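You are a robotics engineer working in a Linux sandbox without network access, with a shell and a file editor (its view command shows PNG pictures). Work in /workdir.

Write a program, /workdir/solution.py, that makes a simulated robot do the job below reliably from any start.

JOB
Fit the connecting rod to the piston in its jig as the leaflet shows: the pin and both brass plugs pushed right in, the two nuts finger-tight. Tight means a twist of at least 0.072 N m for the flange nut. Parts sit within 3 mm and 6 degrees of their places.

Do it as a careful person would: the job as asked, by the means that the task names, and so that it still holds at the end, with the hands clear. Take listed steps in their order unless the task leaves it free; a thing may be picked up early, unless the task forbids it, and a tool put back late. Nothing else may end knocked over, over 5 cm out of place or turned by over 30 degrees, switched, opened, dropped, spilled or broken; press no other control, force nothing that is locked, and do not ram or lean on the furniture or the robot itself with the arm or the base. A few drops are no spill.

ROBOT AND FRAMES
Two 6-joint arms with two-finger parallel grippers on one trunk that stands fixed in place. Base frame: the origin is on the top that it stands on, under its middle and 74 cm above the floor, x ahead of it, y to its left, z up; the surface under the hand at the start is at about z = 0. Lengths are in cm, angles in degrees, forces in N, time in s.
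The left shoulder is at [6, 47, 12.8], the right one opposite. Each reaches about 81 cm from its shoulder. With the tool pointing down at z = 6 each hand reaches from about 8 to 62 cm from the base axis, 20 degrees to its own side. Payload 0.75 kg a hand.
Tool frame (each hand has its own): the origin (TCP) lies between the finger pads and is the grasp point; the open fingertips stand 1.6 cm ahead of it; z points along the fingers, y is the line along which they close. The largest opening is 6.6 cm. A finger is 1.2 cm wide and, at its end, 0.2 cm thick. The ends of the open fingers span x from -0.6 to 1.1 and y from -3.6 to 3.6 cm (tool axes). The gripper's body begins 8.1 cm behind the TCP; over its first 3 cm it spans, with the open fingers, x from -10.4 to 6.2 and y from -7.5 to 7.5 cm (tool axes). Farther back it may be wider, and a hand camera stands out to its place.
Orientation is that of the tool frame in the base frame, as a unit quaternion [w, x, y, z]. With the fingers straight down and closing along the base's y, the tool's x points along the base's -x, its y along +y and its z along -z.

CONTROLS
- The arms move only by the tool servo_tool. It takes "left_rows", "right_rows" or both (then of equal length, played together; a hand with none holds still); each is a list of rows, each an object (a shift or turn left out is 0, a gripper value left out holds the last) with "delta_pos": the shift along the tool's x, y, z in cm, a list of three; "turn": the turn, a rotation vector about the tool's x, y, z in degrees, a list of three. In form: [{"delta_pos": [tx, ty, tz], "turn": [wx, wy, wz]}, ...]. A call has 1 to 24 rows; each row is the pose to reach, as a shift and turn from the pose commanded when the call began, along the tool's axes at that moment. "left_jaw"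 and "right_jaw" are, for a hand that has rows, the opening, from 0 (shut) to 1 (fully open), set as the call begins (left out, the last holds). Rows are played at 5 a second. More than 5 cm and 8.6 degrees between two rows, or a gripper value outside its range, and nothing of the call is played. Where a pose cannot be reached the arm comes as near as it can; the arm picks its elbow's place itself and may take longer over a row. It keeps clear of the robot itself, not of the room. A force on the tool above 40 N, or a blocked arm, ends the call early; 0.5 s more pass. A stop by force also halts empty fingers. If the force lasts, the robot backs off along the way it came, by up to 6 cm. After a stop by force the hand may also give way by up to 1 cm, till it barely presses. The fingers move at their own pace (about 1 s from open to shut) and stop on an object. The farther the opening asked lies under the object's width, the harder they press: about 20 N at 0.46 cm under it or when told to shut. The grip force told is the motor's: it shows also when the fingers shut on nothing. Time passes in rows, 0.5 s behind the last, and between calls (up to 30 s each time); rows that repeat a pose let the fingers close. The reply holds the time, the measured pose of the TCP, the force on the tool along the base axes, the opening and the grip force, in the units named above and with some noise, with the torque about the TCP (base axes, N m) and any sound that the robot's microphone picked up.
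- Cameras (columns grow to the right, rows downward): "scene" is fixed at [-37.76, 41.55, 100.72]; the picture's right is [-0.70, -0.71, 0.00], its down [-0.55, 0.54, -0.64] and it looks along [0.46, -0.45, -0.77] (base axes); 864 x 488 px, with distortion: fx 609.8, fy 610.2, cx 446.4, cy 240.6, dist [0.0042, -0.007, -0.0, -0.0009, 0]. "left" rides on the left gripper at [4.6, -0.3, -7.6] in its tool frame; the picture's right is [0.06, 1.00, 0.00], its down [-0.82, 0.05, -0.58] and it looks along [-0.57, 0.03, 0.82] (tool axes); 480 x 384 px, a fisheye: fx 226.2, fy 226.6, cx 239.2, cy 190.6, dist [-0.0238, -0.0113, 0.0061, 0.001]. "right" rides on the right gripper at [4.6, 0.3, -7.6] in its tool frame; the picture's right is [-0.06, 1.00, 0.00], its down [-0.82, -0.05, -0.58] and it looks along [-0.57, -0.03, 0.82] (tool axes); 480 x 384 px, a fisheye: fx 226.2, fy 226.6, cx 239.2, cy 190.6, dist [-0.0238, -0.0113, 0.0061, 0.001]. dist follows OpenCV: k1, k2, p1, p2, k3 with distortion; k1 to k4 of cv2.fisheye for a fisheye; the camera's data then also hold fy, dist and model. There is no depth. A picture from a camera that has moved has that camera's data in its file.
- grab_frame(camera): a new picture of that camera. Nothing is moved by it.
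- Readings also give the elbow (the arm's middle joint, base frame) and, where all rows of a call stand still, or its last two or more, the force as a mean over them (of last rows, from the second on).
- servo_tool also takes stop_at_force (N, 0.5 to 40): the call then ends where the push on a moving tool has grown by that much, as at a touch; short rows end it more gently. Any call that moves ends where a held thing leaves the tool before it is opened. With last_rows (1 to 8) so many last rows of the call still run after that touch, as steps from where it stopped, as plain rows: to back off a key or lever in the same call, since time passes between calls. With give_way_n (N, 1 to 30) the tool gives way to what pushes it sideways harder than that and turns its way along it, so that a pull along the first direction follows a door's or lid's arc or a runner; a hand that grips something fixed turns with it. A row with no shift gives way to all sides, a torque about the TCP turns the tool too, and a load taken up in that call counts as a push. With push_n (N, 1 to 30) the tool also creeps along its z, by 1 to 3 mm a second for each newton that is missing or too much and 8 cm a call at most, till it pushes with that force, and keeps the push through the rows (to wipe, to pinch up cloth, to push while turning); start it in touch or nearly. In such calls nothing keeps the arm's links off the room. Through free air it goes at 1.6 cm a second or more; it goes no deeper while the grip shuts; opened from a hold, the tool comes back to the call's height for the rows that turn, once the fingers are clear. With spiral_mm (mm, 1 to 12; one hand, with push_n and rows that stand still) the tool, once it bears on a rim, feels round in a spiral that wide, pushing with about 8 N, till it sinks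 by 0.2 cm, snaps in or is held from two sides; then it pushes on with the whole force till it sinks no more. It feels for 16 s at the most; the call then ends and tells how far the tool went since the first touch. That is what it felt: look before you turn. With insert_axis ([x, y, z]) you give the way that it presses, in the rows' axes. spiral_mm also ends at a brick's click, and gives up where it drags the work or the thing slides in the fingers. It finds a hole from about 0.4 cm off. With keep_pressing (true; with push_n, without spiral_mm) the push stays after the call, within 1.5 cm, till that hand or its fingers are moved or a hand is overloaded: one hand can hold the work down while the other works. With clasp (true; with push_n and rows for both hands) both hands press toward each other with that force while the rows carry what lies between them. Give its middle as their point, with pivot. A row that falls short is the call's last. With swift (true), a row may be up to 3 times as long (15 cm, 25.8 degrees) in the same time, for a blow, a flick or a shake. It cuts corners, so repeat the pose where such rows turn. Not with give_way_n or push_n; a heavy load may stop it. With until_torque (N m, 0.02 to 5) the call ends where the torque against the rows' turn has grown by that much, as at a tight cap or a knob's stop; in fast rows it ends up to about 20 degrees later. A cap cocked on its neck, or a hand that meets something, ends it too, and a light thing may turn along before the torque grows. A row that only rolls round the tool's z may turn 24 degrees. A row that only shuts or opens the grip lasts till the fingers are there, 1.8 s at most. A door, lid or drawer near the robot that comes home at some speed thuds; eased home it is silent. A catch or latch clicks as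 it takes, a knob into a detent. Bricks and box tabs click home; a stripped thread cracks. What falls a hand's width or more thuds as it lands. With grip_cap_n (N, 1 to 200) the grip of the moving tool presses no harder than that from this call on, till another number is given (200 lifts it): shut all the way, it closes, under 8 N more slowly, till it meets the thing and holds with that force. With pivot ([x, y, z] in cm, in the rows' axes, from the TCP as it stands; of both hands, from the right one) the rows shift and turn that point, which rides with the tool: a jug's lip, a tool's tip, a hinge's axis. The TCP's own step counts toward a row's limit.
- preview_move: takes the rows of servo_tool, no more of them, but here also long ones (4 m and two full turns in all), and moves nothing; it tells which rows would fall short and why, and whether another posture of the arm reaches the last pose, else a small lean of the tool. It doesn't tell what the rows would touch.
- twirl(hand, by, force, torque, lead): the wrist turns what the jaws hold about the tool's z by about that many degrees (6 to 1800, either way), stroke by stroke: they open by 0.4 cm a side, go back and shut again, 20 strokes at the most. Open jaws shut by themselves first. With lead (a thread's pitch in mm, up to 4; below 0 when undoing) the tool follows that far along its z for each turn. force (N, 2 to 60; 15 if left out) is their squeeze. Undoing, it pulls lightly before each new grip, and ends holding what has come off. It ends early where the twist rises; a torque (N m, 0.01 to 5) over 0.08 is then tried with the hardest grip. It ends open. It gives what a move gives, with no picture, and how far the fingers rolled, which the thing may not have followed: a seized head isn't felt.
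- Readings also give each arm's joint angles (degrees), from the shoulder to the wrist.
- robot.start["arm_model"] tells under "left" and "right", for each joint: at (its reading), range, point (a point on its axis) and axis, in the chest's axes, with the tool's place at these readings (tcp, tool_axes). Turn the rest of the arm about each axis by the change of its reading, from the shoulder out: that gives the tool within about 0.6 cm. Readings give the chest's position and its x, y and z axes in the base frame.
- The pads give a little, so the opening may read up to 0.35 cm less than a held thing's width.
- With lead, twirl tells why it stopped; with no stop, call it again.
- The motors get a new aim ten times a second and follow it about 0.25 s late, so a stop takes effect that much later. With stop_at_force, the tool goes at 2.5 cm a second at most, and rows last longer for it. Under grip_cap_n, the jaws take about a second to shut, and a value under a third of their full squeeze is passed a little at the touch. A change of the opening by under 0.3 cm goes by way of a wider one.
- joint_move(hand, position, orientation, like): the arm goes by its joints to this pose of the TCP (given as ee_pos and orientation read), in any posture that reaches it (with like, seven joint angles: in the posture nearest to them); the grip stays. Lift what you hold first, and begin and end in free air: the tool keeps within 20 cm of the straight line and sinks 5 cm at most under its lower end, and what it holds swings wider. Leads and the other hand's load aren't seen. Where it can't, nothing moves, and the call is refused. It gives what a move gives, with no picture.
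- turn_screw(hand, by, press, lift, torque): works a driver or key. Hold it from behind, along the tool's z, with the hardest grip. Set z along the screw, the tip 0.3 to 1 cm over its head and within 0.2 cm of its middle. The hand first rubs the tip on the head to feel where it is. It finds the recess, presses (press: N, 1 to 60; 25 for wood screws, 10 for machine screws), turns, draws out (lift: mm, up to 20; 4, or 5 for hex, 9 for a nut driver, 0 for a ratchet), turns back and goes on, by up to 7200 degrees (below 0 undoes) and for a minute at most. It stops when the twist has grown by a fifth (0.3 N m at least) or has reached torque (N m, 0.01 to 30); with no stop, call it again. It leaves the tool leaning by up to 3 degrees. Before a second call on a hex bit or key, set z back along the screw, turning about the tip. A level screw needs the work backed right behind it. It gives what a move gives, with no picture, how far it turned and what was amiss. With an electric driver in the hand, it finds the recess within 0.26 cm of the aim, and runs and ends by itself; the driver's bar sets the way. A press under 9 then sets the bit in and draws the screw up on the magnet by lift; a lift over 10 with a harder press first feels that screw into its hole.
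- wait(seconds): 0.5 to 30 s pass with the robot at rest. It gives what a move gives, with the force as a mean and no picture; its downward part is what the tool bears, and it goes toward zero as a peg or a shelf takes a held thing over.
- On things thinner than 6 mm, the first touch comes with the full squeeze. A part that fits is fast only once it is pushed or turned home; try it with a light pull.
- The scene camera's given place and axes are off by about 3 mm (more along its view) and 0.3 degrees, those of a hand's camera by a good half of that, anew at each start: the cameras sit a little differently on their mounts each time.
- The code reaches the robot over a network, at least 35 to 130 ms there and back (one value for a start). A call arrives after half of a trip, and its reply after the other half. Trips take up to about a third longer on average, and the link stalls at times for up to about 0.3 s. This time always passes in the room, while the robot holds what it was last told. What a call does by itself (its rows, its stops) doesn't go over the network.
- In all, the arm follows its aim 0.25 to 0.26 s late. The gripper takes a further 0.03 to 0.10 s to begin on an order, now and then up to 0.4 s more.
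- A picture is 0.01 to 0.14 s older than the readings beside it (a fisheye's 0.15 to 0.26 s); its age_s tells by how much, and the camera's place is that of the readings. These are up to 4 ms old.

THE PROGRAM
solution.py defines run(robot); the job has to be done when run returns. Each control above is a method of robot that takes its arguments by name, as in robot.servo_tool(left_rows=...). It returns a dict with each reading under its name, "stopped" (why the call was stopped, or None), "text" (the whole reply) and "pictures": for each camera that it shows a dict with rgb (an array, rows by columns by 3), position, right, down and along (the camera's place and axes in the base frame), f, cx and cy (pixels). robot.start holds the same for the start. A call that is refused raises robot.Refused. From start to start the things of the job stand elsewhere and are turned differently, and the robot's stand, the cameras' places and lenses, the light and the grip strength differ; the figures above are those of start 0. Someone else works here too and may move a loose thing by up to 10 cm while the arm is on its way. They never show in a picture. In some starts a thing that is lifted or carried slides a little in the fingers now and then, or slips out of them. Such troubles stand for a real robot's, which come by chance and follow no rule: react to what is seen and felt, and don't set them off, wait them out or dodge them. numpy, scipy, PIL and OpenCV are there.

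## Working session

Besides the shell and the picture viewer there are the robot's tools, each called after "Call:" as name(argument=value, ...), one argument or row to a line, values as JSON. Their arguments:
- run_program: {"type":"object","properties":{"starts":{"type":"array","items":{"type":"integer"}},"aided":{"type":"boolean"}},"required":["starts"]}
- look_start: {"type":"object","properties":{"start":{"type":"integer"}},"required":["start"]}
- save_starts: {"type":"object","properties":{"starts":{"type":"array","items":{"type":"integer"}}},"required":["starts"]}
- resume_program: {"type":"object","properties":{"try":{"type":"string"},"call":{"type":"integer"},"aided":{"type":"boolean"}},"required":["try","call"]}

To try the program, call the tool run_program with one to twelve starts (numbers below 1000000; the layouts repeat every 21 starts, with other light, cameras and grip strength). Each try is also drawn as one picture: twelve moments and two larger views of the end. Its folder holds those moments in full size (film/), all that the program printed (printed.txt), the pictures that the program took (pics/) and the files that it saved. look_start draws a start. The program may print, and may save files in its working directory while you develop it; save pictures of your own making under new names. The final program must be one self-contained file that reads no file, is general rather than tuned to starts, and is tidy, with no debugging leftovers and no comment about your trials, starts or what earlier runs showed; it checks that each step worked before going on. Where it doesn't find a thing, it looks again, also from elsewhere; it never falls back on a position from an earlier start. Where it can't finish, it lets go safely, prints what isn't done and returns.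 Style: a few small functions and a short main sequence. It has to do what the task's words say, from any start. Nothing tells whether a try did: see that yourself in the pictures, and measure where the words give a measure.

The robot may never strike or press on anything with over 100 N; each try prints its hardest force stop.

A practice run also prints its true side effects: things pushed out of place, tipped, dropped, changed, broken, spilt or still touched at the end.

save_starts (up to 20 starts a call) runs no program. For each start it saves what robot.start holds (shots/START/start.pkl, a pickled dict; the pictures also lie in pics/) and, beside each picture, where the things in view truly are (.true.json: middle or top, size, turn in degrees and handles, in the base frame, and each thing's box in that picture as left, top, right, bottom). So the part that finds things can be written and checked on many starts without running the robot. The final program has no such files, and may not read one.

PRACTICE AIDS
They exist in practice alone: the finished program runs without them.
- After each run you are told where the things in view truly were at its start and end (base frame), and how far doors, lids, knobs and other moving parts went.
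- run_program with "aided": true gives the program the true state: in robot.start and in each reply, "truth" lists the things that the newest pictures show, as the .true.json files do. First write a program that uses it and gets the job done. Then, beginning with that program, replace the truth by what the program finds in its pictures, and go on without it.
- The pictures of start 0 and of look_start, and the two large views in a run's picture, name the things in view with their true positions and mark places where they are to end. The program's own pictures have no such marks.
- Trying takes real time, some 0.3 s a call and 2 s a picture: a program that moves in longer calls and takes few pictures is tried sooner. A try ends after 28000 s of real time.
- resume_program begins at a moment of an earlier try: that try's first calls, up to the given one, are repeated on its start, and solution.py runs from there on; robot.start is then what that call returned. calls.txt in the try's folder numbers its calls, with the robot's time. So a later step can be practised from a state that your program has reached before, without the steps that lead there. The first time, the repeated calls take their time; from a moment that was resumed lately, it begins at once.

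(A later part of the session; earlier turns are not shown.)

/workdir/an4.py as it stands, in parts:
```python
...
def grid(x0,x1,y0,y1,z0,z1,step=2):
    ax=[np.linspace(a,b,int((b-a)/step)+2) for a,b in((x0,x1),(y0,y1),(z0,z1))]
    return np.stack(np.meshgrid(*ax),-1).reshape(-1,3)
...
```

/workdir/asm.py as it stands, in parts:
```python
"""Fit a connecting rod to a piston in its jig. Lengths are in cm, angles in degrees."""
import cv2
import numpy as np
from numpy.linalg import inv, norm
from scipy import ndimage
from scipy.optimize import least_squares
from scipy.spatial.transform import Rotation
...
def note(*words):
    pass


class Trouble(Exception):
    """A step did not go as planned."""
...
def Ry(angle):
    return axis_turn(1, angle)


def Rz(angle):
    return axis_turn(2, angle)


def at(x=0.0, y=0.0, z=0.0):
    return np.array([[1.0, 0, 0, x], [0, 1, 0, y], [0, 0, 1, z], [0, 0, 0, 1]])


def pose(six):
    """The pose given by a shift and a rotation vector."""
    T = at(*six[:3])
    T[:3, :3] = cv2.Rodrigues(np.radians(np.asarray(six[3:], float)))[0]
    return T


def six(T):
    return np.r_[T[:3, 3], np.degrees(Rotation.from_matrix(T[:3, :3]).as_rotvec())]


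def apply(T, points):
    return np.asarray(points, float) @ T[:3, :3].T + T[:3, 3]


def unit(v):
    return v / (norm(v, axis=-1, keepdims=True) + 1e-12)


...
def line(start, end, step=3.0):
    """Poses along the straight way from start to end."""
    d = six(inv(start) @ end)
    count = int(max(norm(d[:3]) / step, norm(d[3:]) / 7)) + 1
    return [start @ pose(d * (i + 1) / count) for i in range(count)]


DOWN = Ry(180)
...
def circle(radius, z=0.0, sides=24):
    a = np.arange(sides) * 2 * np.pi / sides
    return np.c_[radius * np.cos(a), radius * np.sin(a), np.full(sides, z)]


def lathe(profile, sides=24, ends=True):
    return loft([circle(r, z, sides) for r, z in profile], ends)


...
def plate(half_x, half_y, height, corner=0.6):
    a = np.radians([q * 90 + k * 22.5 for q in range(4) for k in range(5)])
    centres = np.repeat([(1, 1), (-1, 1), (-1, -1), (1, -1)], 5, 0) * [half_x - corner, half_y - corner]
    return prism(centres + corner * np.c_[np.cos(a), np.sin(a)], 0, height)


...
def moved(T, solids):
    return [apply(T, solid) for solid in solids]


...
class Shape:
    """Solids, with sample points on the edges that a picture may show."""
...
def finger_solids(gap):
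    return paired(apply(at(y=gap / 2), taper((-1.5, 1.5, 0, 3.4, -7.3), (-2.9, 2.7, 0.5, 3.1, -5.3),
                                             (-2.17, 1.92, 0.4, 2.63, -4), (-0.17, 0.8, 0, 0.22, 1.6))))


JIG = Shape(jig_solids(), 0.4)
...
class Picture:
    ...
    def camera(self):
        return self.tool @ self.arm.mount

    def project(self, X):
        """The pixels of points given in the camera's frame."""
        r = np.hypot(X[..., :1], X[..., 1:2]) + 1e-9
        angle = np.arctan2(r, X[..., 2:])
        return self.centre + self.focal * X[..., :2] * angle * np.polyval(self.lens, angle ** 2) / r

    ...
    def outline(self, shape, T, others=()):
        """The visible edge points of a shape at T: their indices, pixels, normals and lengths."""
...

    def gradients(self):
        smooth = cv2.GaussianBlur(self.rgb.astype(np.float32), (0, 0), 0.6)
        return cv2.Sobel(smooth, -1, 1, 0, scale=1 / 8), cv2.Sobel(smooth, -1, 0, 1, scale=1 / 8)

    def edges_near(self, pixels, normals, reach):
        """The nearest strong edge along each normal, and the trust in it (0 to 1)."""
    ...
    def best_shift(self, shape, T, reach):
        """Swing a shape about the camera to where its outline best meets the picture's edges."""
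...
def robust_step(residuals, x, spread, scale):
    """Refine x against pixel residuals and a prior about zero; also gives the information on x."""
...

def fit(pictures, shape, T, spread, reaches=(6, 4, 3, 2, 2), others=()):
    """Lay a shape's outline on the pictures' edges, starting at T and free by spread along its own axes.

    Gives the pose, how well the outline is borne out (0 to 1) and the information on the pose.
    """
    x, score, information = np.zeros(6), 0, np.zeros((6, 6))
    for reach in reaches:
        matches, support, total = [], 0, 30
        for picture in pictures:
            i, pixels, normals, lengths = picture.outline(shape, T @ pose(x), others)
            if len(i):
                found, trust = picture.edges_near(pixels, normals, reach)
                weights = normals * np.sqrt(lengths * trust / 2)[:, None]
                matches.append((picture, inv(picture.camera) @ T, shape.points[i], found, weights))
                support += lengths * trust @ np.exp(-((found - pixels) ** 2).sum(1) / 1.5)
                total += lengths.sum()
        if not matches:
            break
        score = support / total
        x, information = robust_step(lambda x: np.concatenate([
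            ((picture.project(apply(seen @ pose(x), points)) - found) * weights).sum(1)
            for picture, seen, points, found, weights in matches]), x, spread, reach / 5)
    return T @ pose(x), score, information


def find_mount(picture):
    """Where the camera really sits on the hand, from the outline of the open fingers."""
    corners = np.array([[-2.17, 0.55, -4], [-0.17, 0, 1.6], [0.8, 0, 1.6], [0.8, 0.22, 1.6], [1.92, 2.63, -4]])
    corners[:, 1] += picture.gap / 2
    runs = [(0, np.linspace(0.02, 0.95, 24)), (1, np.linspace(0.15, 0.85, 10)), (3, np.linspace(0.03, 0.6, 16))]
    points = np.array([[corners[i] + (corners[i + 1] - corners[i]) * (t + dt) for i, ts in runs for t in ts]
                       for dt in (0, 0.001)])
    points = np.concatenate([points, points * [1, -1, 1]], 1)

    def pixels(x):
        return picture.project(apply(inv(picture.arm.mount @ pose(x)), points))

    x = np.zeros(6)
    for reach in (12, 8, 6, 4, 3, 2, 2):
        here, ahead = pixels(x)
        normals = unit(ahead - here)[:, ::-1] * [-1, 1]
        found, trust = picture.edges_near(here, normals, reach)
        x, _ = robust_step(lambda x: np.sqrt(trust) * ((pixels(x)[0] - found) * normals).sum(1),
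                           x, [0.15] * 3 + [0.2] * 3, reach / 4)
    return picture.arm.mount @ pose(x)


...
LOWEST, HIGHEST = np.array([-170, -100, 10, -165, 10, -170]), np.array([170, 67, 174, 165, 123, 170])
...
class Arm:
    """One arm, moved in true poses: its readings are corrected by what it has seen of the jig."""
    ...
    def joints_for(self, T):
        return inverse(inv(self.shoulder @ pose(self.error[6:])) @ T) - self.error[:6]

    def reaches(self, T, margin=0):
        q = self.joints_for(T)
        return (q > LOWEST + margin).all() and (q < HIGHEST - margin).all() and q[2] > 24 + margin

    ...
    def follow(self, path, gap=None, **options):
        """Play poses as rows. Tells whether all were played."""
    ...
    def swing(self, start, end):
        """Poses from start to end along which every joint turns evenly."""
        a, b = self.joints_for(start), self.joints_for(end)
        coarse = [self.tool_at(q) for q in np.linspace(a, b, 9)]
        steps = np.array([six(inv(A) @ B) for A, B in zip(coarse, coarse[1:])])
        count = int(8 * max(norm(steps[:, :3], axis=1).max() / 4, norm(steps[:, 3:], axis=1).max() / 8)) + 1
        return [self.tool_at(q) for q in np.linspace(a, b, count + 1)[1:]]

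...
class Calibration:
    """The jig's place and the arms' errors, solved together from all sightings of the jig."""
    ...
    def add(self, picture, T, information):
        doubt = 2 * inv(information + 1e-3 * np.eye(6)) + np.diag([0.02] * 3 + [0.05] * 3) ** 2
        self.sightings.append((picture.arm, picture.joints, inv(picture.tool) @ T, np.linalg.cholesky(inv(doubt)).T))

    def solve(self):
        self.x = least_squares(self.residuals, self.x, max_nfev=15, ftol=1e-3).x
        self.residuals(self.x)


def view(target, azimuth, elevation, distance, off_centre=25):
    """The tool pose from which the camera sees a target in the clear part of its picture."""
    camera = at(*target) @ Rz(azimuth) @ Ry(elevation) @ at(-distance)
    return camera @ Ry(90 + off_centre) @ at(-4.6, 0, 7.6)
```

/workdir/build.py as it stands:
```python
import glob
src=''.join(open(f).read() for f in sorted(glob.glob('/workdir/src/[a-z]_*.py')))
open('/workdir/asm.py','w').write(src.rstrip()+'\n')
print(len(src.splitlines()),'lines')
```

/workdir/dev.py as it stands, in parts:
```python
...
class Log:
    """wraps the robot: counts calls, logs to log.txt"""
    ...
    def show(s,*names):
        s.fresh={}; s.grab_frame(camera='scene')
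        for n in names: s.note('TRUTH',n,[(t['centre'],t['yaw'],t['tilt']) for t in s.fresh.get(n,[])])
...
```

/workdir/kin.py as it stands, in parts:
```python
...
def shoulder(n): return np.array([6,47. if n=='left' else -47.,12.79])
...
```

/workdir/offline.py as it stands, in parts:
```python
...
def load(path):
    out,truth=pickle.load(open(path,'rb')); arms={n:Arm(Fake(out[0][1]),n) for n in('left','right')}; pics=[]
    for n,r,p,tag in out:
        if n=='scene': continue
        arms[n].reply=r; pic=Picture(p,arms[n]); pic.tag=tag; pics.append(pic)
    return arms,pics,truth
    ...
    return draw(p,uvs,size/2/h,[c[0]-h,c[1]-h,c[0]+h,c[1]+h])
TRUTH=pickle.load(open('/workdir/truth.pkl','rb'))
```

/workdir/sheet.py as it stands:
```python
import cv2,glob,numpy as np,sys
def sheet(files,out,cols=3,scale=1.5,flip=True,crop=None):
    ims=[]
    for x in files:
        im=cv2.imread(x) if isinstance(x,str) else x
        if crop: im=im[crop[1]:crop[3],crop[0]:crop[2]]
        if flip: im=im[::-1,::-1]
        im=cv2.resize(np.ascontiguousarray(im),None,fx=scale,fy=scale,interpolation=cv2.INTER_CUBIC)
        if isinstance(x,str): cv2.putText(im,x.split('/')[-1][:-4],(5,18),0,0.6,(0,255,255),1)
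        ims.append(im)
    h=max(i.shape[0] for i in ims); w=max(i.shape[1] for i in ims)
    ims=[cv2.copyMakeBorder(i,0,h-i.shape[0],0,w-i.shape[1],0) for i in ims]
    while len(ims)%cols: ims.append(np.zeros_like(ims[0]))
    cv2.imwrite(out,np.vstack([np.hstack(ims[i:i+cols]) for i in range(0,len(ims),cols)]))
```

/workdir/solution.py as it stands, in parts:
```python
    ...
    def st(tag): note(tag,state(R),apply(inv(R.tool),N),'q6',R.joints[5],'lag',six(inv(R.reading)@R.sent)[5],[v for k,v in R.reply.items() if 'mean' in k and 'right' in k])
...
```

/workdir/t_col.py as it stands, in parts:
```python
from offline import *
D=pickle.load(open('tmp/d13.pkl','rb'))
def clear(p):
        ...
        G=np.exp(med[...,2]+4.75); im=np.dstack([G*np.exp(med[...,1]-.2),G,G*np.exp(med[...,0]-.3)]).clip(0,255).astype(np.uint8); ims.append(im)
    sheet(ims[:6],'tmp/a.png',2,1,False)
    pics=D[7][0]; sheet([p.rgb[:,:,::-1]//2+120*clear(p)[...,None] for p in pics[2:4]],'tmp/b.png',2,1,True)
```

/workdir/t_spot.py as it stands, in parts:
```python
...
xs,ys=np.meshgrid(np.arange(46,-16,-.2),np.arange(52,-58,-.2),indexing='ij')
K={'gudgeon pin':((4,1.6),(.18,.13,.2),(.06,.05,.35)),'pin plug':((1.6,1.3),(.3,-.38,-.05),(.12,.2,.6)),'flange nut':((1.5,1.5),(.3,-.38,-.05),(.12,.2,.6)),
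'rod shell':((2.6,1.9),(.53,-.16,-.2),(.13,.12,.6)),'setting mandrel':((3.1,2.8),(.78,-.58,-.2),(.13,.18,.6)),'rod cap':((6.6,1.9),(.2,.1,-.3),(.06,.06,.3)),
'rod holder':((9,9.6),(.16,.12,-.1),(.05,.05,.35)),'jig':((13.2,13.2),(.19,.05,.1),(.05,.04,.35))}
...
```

```bash
cd /workdir && python - <<'EOF'
import re
p='src/a_geometry.py'; s=open(p).read()
s=s.replace('import cv2\n','from functools import lru_cache\nfrom itertools import product\n\nimport cv2\n',1).replace('from scipy import ndimage\n','')
open(p,'w').write(s)
p='src/c_pictures.py'; s=open(p).read()
s=s.replace('''    def gradients(self):
''','''    def silhouette(self, shape, T):
        mask = np.zeros(self.rgb.shape[:2], np.uint8)
        for corners in np.round(16 * self.project(apply(inv(self.camera) @ T, shape.faces))).astype(np.int32):
            cv2.fillConvexPoly(mask, corners, 1, shift=4)
        return mask

    @lru_cache(maxsize=4)
    def tones(self):
        """Redness, blueness and brightness against those of the green bench; NaN where the fingers are."""
        clear = cv2.circle(np.zeros(self.rgb.shape[:2], np.uint8), self.centre.astype(int), 226, 1, -1)
        for solid in moved(inv(self.arm.mount), finger_solids(self.gap)):
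            rim = np.linspace(solid, np.roll(solid, 1, 1), 5).reshape(-1, 3)
            cv2.fillConvexPoly(clear, cv2.convexHull(self.project(rim).astype(np.int32)), 0)
        red, green, blue = cv2.split(np.log(cv2.GaussianBlur(self.rgb.astype(np.float32), (0, 0), 0.7) + 4))
        tones = np.dstack([red - green, blue - green, green])
        tones[cv2.erode(clear, np.ones((3, 3))) == 0] = np.nan
        bench = tones[(tones[..., 0] + tones[..., 1] < -0.2) & (green > 3.7)]
        return tones - np.median(bench, 0) if len(bench) else tones

    def sample(self, image, points):
        """The values of an image of this picture's size at rows of points."""
        pixels = self.project(apply(inv(self.camera), points)).astype(np.float32)
        return cv2.remap(image, pixels, None, cv2.INTER_NEAREST, borderValue=[np.nan] * 3)

    @lru_cache(maxsize=4)
    def gradients(self):
''')
old=s[s.index('def fit(pictures'):s.index('def find_mount')]
new='''def fit(pictures, shape, T, spread, reaches=(6, 4, 3, 2, 2), others=(), axes=None):
    """Lay a shape's outline on the pictures' edges, starting at T and free by spread along its own or given axes.

    Gives the pose, how well the outline is borne out (0 to 1) and the information on the pose.
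    """
    frame = T.copy()
    frame[:3, :3] = (T if axes is None else axes)[:3, :3]
    rest = inv(frame) @ T
    x, score, information = np.zeros(6), 0, np.zeros((6, 6))
    for reach in reaches:
        matches, support, total = [], 0, 30
        for picture in pictures:
            i, pixels, normals, lengths = picture.outline(shape, frame @ pose(x) @ rest, others)
            if len(i):
                found, trust = picture.edges_near(pixels, normals, reach)
                weights = normals * np.sqrt(lengths * trust / 2)[:, None]
                matches.append((picture, inv(picture.camera) @ frame, apply(rest, shape.points[i]), found, weights))
                support += lengths * trust @ np.exp(-((found - pixels) ** 2).sum(1) / 1.5)
                total += lengths.sum()
        if not matches:
            break
        score = support / total
        x, information = robust_step(lambda x: np.concatenate([
            ((picture.project(apply(seen @ pose(x), points)) - found) * weights).sum(1)
            for picture, seen, points, found, weights in matches]), x, spread, reach / 5)
    return frame @ pose(x) @ rest, score, information


'''
s=s.replace(old,new)
old=s[s.index('def find_mount'):]
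new='''def find_mount(pictures):
    """Where the camera really sits on the hand, from the outline of the open fingers."""
    first = pictures[0]
    corners = np.array([[-2.17, 0.55, -4], [-0.17, 0, 1.6], [0.8, 0, 1.6], [0.8, 0.22, 1.6], [1.92, 2.63, -4]])
    corners[:, 1] += np.mean([picture.gap for picture in pictures]) / 2
    runs = [(0, np.linspace(0.02, 0.95, 24)), (1, np.linspace(0.15, 0.85, 10)), (3, np.linspace(0.03, 0.6, 16))]
    points = np.array([[corners[i] + (corners[i + 1] - corners[i]) * (t + dt) for i, ts in runs for t in ts]
                       for dt in (0, 0.001)])
    points = np.concatenate([points, points * [1, -1, 1]], 1)

    def pixels(x):
        return first.project(apply(inv(first.arm.mount @ pose(x)), points))

    x = np.zeros(6)
    for reach in (12, 8, 6, 4, 3, 2, 2):
        here, ahead = pixels(x)
        normals = unit(ahead - here)[:, ::-1] * [-1, 1]
        found, trust = map(np.array, zip(*[picture.edges_near(here, normals, reach) for picture in pictures]))
        weights = np.sqrt(trust / len(pictures))
        x, _ = robust_step(lambda x: (weights * ((pixels(x)[0] - found) * normals).sum(-1)).ravel(),
                           x, [0.15] * 3 + [0.2] * 3, reach / 4)
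    return first.arm.mount @ pose(x)


'''
s=s.replace(old,new)
open(p,'w').write(s)
EOF
cat > src/f_bench.py <<'EOF'
# ---------------------------------------------------------------- the bench from above

CELL = 0.25
GRID = np.stack(np.meshgrid(np.arange(-24, 56, CELL), np.arange(-64, 64, CELL), indexing="ij"), -1)
LEVELS = (0, 0.4, 0.8, 1.2, 1.7, 2.3, 3, 4, 5.5, 7, 9, 11, 13, 15, 18, 21, 24, 27)
BODY = [((6, 47, 0), (6, 47, 5.1), 9.0), ((6, -47, 0), (6, -47, 5.1), 9.0),
        ((0, 0, 0), (0, 0, 5.1), 4.5), ((-0.6, 0, 0), (-12, 0, 60), 2.6)]


def around(place, radius):
    return norm(GRID - place[:2], axis=-1) < radius


def cells(points):
    index = np.clip(np.round((points[..., :2] - GRID[0, 0]) / CELL).astype(int), 0, np.array(GRID.shape[:2]) - 1)
    return index[..., 0], index[..., 1]


def disc(radius):
    return cv2.getStructuringElement(cv2.MORPH_ELLIPSE, (2 * round(radius / CELL) + 1,) * 2)


def tops(solids):
    """The height of solids over each cell."""
    heights = np.zeros(GRID.shape[:2], np.float32)
    for solid in solids:
        for face in solid[np.cross(solid[:, 1] - solid[:, 0], solid[:, 2] - solid[:, 0])[:, 2] > 1e-6]:
            i, j = cells(face)
            patch = heights[i.min():i.max() + 1, j.min():j.max() + 1]
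            cover = cv2.fillConvexPoly(np.zeros_like(patch), np.c_[j - j.min(), i - i.min()], face[:, 2].max())
            np.maximum(patch, cover, out=patch)
    return heights


def carve(pictures):
    """For each cell the lowest height through which a picture sees bare bench."""
    heights = np.full(GRID.shape[:2], 28, np.float32)
    for picture in pictures:
        red, blue, _ = cv2.split(picture.tones())
        bare = cv2.erode(((red + blue < 0.13) & (abs(red - blue) < 0.17)).astype(np.float32), np.ones((3, 3)))
        eye = picture.camera[:3, 3]
        distance = norm(GRID - eye[:2], axis=-1)
        for z in LEVELS:
            todo = np.nonzero((heights > z) & (distance < 1.8 * (eye[2] - z)))
            u, v = picture.project(apply(inv(picture.camera), np.insert(GRID[todo], 2, z, 1))).round().astype(int).T
            heights[todo] = np.where(np.pad(bare, 1)[np.clip(v + 1, 0, 385), np.clip(u + 1, 0, 481)], z, heights[todo])
    return heights


def plan_view(pictures, points):
    """The tones at a grid of points, as the median over the pictures that look down on them."""
    stack = np.array([picture.sample(picture.tones(), points) for picture in pictures])
    for tones, picture in zip(stack, pictures):
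        sight = picture.camera[:3, 3] - points
        tones[norm(sight[..., :2], axis=-1) > 1.1 * sight[..., 2]] = np.nan
    stack.sort(0)
    return np.nan_to_num(np.take_along_axis(stack, np.isfinite(stack).sum(0, keepdims=True) // 2 % len(stack), 0)[0])


def likeness(tones, colour):
    mean, spread = np.float32(colour)
    return np.exp(-0.5 * (((tones - mean) / spread) ** 2).sum(-1))


def patches(tones, grid, size, colour, count):
    """The oblongs of a size that best have a colour and stand out from their surroundings: their scores and poses."""
    step = grid[1, 0, 0] - grid[0, 0, 0]
    radius = int((norm(size) / 2 + 1) / step)
    window = np.moveaxis(np.mgrid[-radius:radius + 1, -radius:radius + 1, 0:1][..., 0], 0, -1) * step

    def mean(image, mask):
        return cv2.filter2D(image, -1, np.float32(mask / mask.sum()))

    scores, yaws, alike = [], range(0, 180, 15), likeness(tones, colour)
    for yaw in yaws:
        along, across, _ = np.moveaxis(apply(Rz(-yaw), window), -1, 0)
        beyond, beside = abs(along) - size[0] / 2, abs(across) - size[1] / 2
        core, ends, sides = (beyond < -0.1) & (beside < -0.1), abs(beyond - 0.5) < 0.3, abs(beside - 0.5) < 0.3
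        strips = [ends & (beside < 0) & (k * along > 0) for k in (1, -1)]
        strips += [sides & (beyond < 0) & (k * across > 0) for k in (1, -1)]
        inner = mean(tones, core)
        contrast = 1 - 1 / (1 + np.array([(mean(tones, s) - inner) ** 2 @ np.float32([100, 100, 8]) for s in strips]))
        scores.append(mean(alike, core) * np.sqrt(contrast[:2].mean(0)) * contrast[2:].min(0))
    best, which, found = np.max(scores, 0), np.argmax(scores, 0), []
    for _ in range(count):
        i = np.unravel_index(best.argmax(), best.shape)
        found.append((best[i], at(*grid[i][:2]) @ Rz(yaws[which[i]])))
        best[norm(grid - grid[i], axis=-1) < 0.8 * size[1]] = 0
    return found


def lattice(x0, x1, y0, y1, z0, z1, step=1.5):
    counts = [int((b - a) / step) + 2 for a, b in ((x0, x1), (y0, y1), (z0, z1))]
    return np.array(list(product(*map(np.linspace, (x0, y0, z0), (x1, y1, z1), counts))))


HAND_BODY = np.vstack([lattice(-3.5, 2.5, -7.5, 7.5, -10.2, -7.3, 3), lattice(2.5, 6.2, -2, 2, -11.5, -7.8, 2.5),
                       lattice(-12.5, -7, -3.3, 3.3, -14, -9.7, 3), lattice(-3, 3, -3, 3, -23, -12, 6)])


@lru_cache(maxsize=None)
def finger_points(gap):
    """Points on the edges of the fingers: those of their tips, and the rest."""
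    points = Shape(finger_solids(gap), 0.4).points
    return points[points[:, 2] > -1.5], points[points[:, 2] < -1.5][::3]


class Room:
    """The heights of what stands on the bench, and what it costs to put a hand somewhere among it."""

    def __init__(self, heights):
        self.heights, self.near, self.wide = heights, cv2.dilate(heights, disc(0.25)), cv2.dilate(heights, disc(1.25))

    def depth(self, points):
        """How deep points reach into things or into the robot itself, with a margin."""
        depth = np.maximum(self.wide[cells(points)] + 1 - points[..., 2], 0)
        for a, b, radius in BODY:
            axis = np.subtract(b, a)
            along = np.clip((points - a) @ axis / (axis @ axis), 0, 1)
            depth = np.maximum(depth, radius + 0.5 - norm(points - a - along[..., None] * axis, axis=-1))
        return depth

    def cost(self, arm, T, gap=None):
        """Below 10 is fair for a hand at T. With no gap the fingers are left out."""
        if not arm.reaches(T):
            return np.inf
        q = arm.joints_for(T)
        cost = (np.maximum(np.maximum(LOWEST - q, q - HIGHEST) + [15, 15, 15, 15, 12, 15], 0) ** 2).sum() / 60
        cost += max(50 - q[2], 0) / 8 + 10 * np.sqrt(self.depth(apply(T, HAND_BODY)).max())
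        if gap is not None:
            tips, rest = (apply(T, points) for points in finger_points(round(gap, 1)))
            if tips[:, 2].min() < 0.08:
                return np.inf
            for points, heights in ((tips, self.heights), (tips, self.near), (rest, self.near)):
                cost += 12 * np.clip(heights[cells(points)] - points[:, 2], 0, 1.5).mean() ** 0.5
        return cost

    def route(self, arm, end, load=np.zeros((0, 3))):
        """Poses that take the hand, and a load given in its frame, clear of everything to a pose."""
        points = np.vstack([HAND_BODY, *[part[::4] for part in finger_points(round(arm.gap))], load])

        def leg(path):
            depth = self.depth(np.array([apply(T, points) for T in path[::-2]])).max(1)
            return len(path) + 20 * np.sqrt(depth).sum(), path

        def ways_out(T):
            inward = unit(arm.shoulder[:2, 3] - T[:2, 3])
            poses = [at(*(inward * back), up) @ T for up, back in product((0, 4, 9, 16, 24), (0, 8, -8))]
            return sorted([(leg(line(T, via)), via) for via in poses if arm.reaches(via) or via is poses[0]],
                          key=lambda way: way[0][0])

        cost, best = leg(arm.swing(arm.aim, end))
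        if cost > len(best):
            for ((a, out), first), ((b, back), last) in product(ways_out(arm.aim), ways_out(end)):
                if a + b + 4 < cost:
                    c, across = leg(arm.swing(first, last))
                    if a + b + c < cost:
                        cost, best = a + b + c, out + across + back[-2::-1] + [end]
        note("route", len(best), cost - len(best))
        return best

    def views(self, arm, target, distances, count=3):
        """Hand poses that look at a target from different sides: their costs and poses."""
        options = []
        for azimuth, elevation, distance in product(range(0, 360, 20), (55, 70), distances):
            T = view(target, azimuth, elevation, distance)
            sight = np.linspace(target, (T @ arm.mount)[:3, 3], 20)[5:]
            cost = (self.cost(arm, T) + 10 * np.sqrt(self.depth(apply(T, finger_points(6.6)[0][::4])).max())
                    + 10 * (self.heights[cells(sight)] > sight[:, 2]).any() + elevation / 15 + distance / 3)
            options.append([cost - 55 / 15 - distances[0] / 3, azimuth, T])
        chosen = []
        for _ in range(count):
            cost, azimuth, T = min(options, key=lambda option: option[0])
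            chosen.append((cost, T))
            for option in options:
                option[0] += 16 * max(np.cos(np.radians(option[1] - azimuth)), 0) ** 2
        return sorted(chosen, key=lambda option: arm.joints_for(option[1])[5])


EOF
cat > src/g_station.py <<'EOF'
# ---------------------------------------------------------------- the work station

STEEL, DARK = ((0.18, 0.13, 0.15), (0.06, 0.05, 0.4)), ((0.2, 0.11, -0.3), (0.06, 0.06, 0.4))
BRASS, COPPER = ((0.3, -0.42, -0.05), (0.13, 0.24, 0.7)), ((0.53, -0.16, -0.2), (0.14, 0.13, 0.7))
ORANGE, BEIGE = ((0.78, -0.58, -0.2), (0.15, 0.2, 0.7)), ((0.19, 0.05, 0.1), (0.05, 0.045, 0.4))
GREY = ((0.16, 0.12, -0.1), (0.05, 0.05, 0.35))


class Station:
    """Both arms and what they have seen."""

    def __init__(self, robot):
        self.arms = [Arm(robot, "left"), Arm(robot, "right")]
        self.room, self.busy, self.surveys = Room(tops([])), None, 0
        self.pictures, self.known = [], {}

    def go(self, arm, T, gap=None, load=np.zeros((0, 3)), hold=0):
        """Take an arm to T, the other one being out of its way."""
        if self.busy not in (None, arm):
            self.park(self.busy)
        self.busy = arm
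        if not arm.follow(self.room.route(arm, T, load) + [T] * hold, gap):
            raise Trouble("the arm was stopped on its way")

    def park(self, arm):
        self.go(arm, at(26, 47 * arm.side, 33) @ DOWN)
        self.busy = None

    def look(self, arm, T):
        self.go(arm, T, 6.6, hold=2)
        return arm.look()

    def survey(self):
        """Look over the whole bench, each time from somewhat other places."""
        self.pictures, turn = [], (0, 35, -35)[self.surveys % 3]
        self.surveys += 1
        for arm in self.arms:
            for x, y, lean in ((24, 40, 0), (27, 22, 0), (17, 15, 0), (6, 23, 12)):
                self.pictures.append(self.look(arm, at(x, y * arm.side, 31) @ Rz(turn) @ DOWN @ Ry(lean)))

    def map(self):
        """Turn the survey into a view from above and the heights of all things."""
        self.plan = plan_view(self.pictures, np.insert(GRID, 2, 0.9, -1))
        heights = carve(self.pictures)
        heights *= cv2.fillConvexPoly(np.zeros_like(heights), cv2.convexHull(cv2.findNonZero(np.uint8(heights == 0))), 1)
        for foot, radius, height in (((0, 0), 6, 4), ((6, 47), 12, 1.5), ((6, -47), 12, 1.5), ((-7, 47), 9, 8), ((-7, -47), 9, 8)):
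            heights[around(foot, radius)] = np.minimum(heights, height)[around(foot, radius)]
        self.carved = heights
        self.set_known()

    def set_known(self, **solids):
        """Put the exact heights of known things in the place of the carved ones."""
        self.known.update(solids)
        heights = self.carved.copy()
        for solids in self.known.values():
            exact = tops(solids)
            near = cv2.dilate(exact, disc(1.5)) > 0
            heights[near] = np.minimum(heights, 3.5)[near]
            heights = np.where(exact > 0, exact, heights)
        self.room = Room(heights)

    def calibrate(self):
        """Find the jig, and by it the errors of both arms."""
        for arm in self.arms:
            arm.mount = find_mount([picture for picture in self.pictures if picture.arm is arm])
        self.map()
        rough = patches(self.plan, GRID, (13.2, 13.2), BEIGE, 1)[0][1]
        sightings = []
        for arm in self.arms:
            poses = [view([*rough[:2, 3], 9], -azimuth * arm.side, elevation, distance) for azimuth, elevation, distance
                     in ((90, 45, 34), (125, 55, 30), (60, 60, 29), (90, 68, 27), (105, 50, 29), (75, 50, 29))]
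            for T in [T for T in poses if self.room.cost(arm, T) < 10][:4]:
                picture = self.look(arm, T)
                fits = [fit([picture], JIG, picture.best_shift(JIG, rough @ Rz(yaw), 35), [2, 2, 2, 4, 4, 4],
                            (8, 6, 4, 3, 2, 2)) for yaw in (0, 90)]
                sightings.append((picture, fits))
        k = max((0, 1), key=lambda k: sum(fits[k][1] for _, fits in sightings))
        note("jig", six(rough), k, [np.array([f[1] for f in fits]) for _, fits in sightings])
        self.calibration = Calibration(self.arms, rough @ Rz(90 * k))
        for picture, fits in sightings:
            T, score, information = fits[k]
            if score > 0.35:
                self.calibration.add(picture, T, information)
        if min(sum(arm is sighting[0] for sighting in self.calibration.sightings) for arm in self.arms) < 2:
            raise Trouble("the jig was not seen")
        self.calibration.solve()
        self.jig = self.calibration.jig
        self.pictures += [picture for picture, _ in sightings]
        self.known["jig"] = moved(self.jig, JIG.solids)
        self.map()


EOF
python build.py && cat > t_map.py <<'EOF'
from offline import *
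import asm
D=pickle.load(open('tmp/d13.pkl','rb')); ims=[]
for s in (0,1,2,7,8,15):
    pics,J=D[s]; st=Station.__new__(Station); st.pictures=pics; st.known={'jig':moved(J,JIG.solids)}
    t0=time.time(); st.map(); t1=time.time()
    r=patches(st.plan,GRID,(13.2,13.2),BEIGE,2); print(s,t1-t0,time.time()-t1,[(a,six(b)) for a,b in r])
    h=st.room.heights; im=cv2.applyColorMap(np.uint8(np.sqrt(h/28)*255),cv2.COLORMAP_JET); im[h==0]=40; ims.append(im[::-1,::-1].copy())
sheet(ims,'tmp/a.png',3,1.25,False)
EOF
python t_map.py
```

```text
835 lines
0 3.9508705139160156 3.334968090057373 [(np.float32(0.3353542), array([-14.25, -18.5 ,   0.  ,   0.  ,   0.  ,  90.  ])), (np.float32(0.31036335), array([16., -5.,  0.,  0.,  0., 90.]))]
1 4.1197898387908936 2.9635305404663086 [(np.float32(0.37619802), array([ 13.5, -10. ,   0. ,   0. ,   0. ,  90. ])), (np.float32(0.25790307), array([-5. , 55.5,  0. ,  0. ,  0. ,  0. ]))]
2 7.040669202804565 4.033477783203125 [(np.float32(0.33768645), array([ -6.25,  57.25,   0.  ,   0.  ,   0.  , 165.  ])), (np.float32(0.2905085), array([ 13.75, -10.25,   0.  ,   0.  ,   0.  ,   0.  ]))]
7 4.546174049377441 4.353683710098267 [(np.float32(0.32073897), array([16.25, -0.25,  0.  ,  0.  ,  0.  , 90.  ])), (np.float32(0.25695556), array([-14.  ,   9.75,   0.  ,   0.  ,   0.  ,  90.  ]))]
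8 4.656020879745483 3.434823513031006 [(np.float32(0.33288017), array([34.75, 63.75,  0.  ,  0.  ,  0.  ,  0.  ])), (np.float32(0.2780992), array([18.75, 62.5 ,  0.  ,  0.  ,  0.  , 15.  ]))]
15 5.119280576705933 3.4933831691741943 [(np.float32(0.31618792), array([14.  , -0.25,  0.  ,  0.  ,  0.  , 90.  ])), (np.float32(0.16875026), array([ 55.5,   0. ,   0. ,   0. ,   0. , 105. ]))]
```

View /workdir/tmp/a.png

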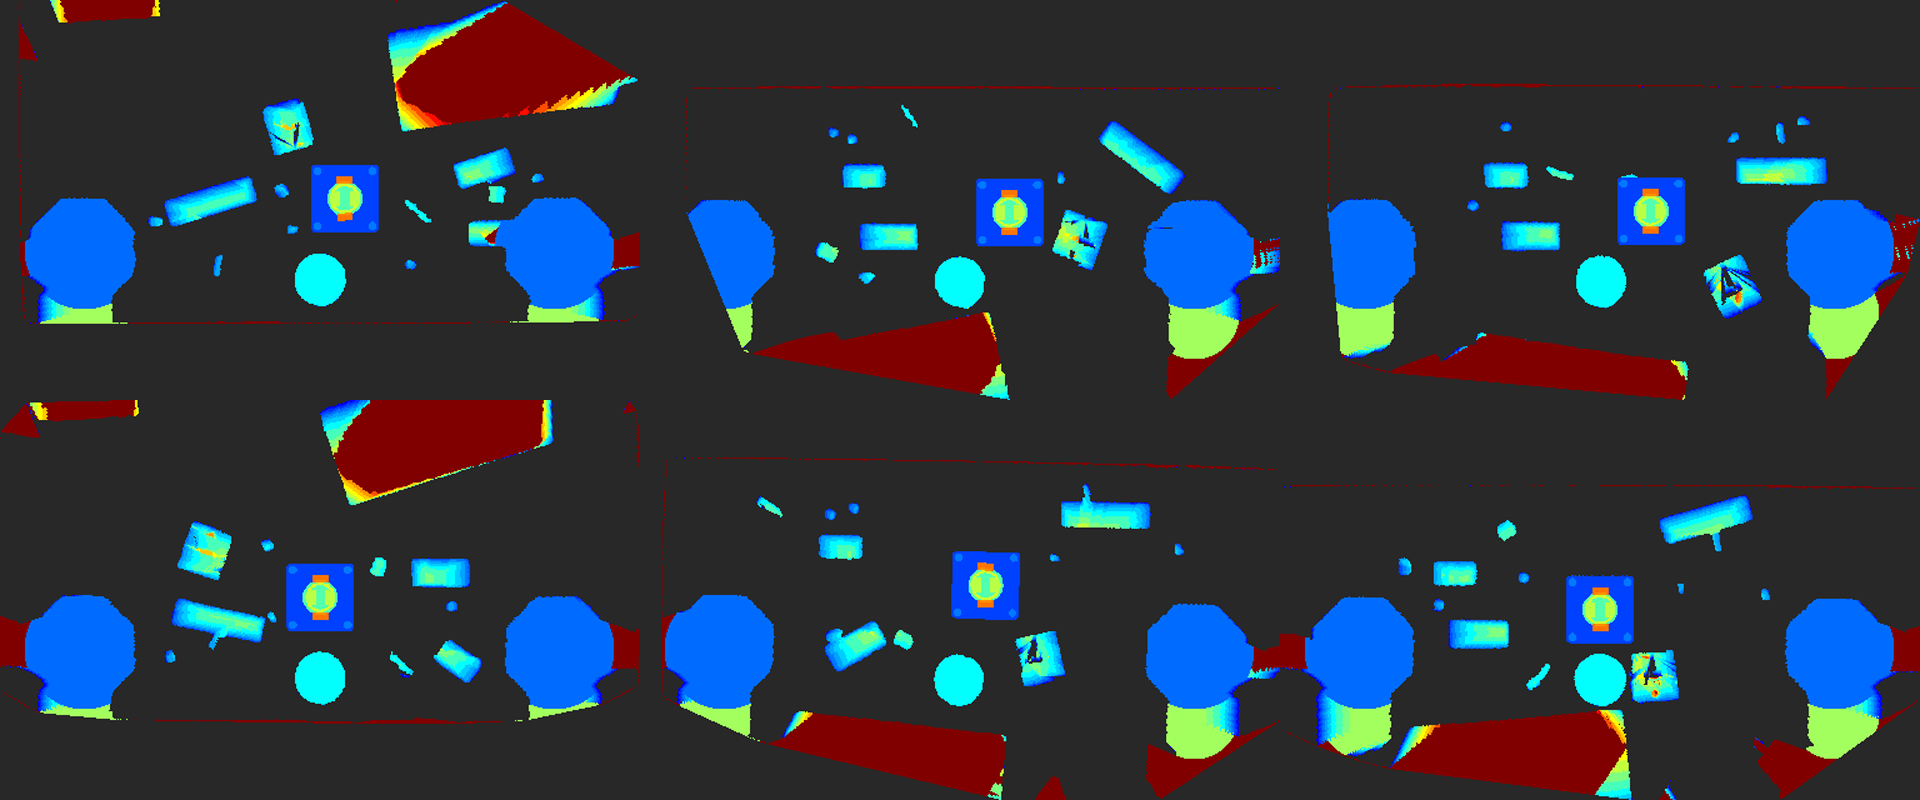

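```bash
cd /workdir && python - <<'EOF'
p='src/g_station.py'; s=open(p).read()
old=s[s.index('    def map(self):'):s.index('    def set_known')]
new='''    def map(self):
        """Turn the survey into a view from above and the heights of all things."""
        heights = carve(self.pictures)
        rim = cv2.convexHull(cv2.findNonZero(np.uint8(heights == 0)))
        self.bench = cv2.erode(cv2.fillConvexPoly(np.zeros_like(heights), rim, 1), disc(1), borderValue=0) > 0
        heights *= self.bench
        for foot, radius, height in FEET:
            heights[around(foot, radius)] = np.minimum(heights, height)[around(foot, radius)]
            self.bench &= ~around(foot, radius - 1) | (heights == 0)
        self.bench &= heights < 28
        self.plan = plan_view(self.pictures, np.insert(GRID, 2, 0.9, -1)) * self.bench[..., None]
        self.carved = heights
        self.set_known()

'''
s=s.replace(old,new)
s=s.replace('''GREY = ((0.16, 0.12, -0.1), (0.05, 0.05, 0.35))
''','''GREY = ((0.16, 0.12, -0.1), (0.05, 0.05, 0.35))
FEET = (((0, 0), 6, 4), ((6, 47), 12, 1.5), ((6, -47), 12, 1.5), ((-7, 47), 9, 8), ((-7, -47), 9, 8))
''')
s=s.rstrip()+'''

    def inspect(self, target, distances, count=3):
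        """Pictures of a target from several sides, by the arm that gets there best."""
        views = {arm: self.room.views(arm, target, distances, count) for arm in self.arms}
        arm = min(self.arms, key=lambda arm: sum(min(cost, 30) for cost, _ in views[arm]) - 3 * (arm is self.busy))
        note("views", arm.name, np.array([cost for cost, _ in views[arm]]))
        return [self.look(arm, T) for cost, T in views[arm] if cost < 25]


'''
open(p,'w').write(s)
EOF
python build.py && cat > solution.py <<'EOF'
import sys; sys.path.insert(0,'/workdir')
from dev import *
def run(robot):
    robot=Log(robot); note=robot.note; t0=time.process_time()
    st=Station(robot); st.survey(); st.calibrate(); note('cal',st.calibration.x,'cpu',time.process_time()-t0)
    robot.show('piston'); truth={k:list(v) for k,v in robot.truth.items()}
    T0=pickle.load(open('/workdir/truth.pkl','rb'))[int(os.getcwd().split('start')[-1])%21]
    c=patches(st.plan,GRID,(9.6,9),GREY,2); note('holder',[(s,six(T)) for s,T in c]); H=c[0][1]
    st.set_known(holder=moved(H,[plate(4.8,4.8,1.2),lathe([(4.6,0),(4.6,16.5)])]))
    out=[]
    try:
        out.append(('rod',H,st.inspect([*H[:2,3],10],(24,30))))
        for t in sorted(T0,key=lambda t:-t['centre'][1]):
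            if t['name'] in('gudgeon pin','pin plug','rod shell','setting mandrel','rod cap','flange nut'):
                note(t['name'],t['centre'])
                out.append((t['name'],t,st.inspect([*t['centre'][:2],1.0],(17,22,28))))
    finally:
        for a in st.arms: a.robot=None
        st.room=None
        pickle.dump((st,out,truth),open('out.pkl','wb')); note('cpu',time.process_time()-t0)
        import resource; note('MB',resource.getrusage(0).ru_maxrss/1e3)
EOF
```

```text
847 lines
```

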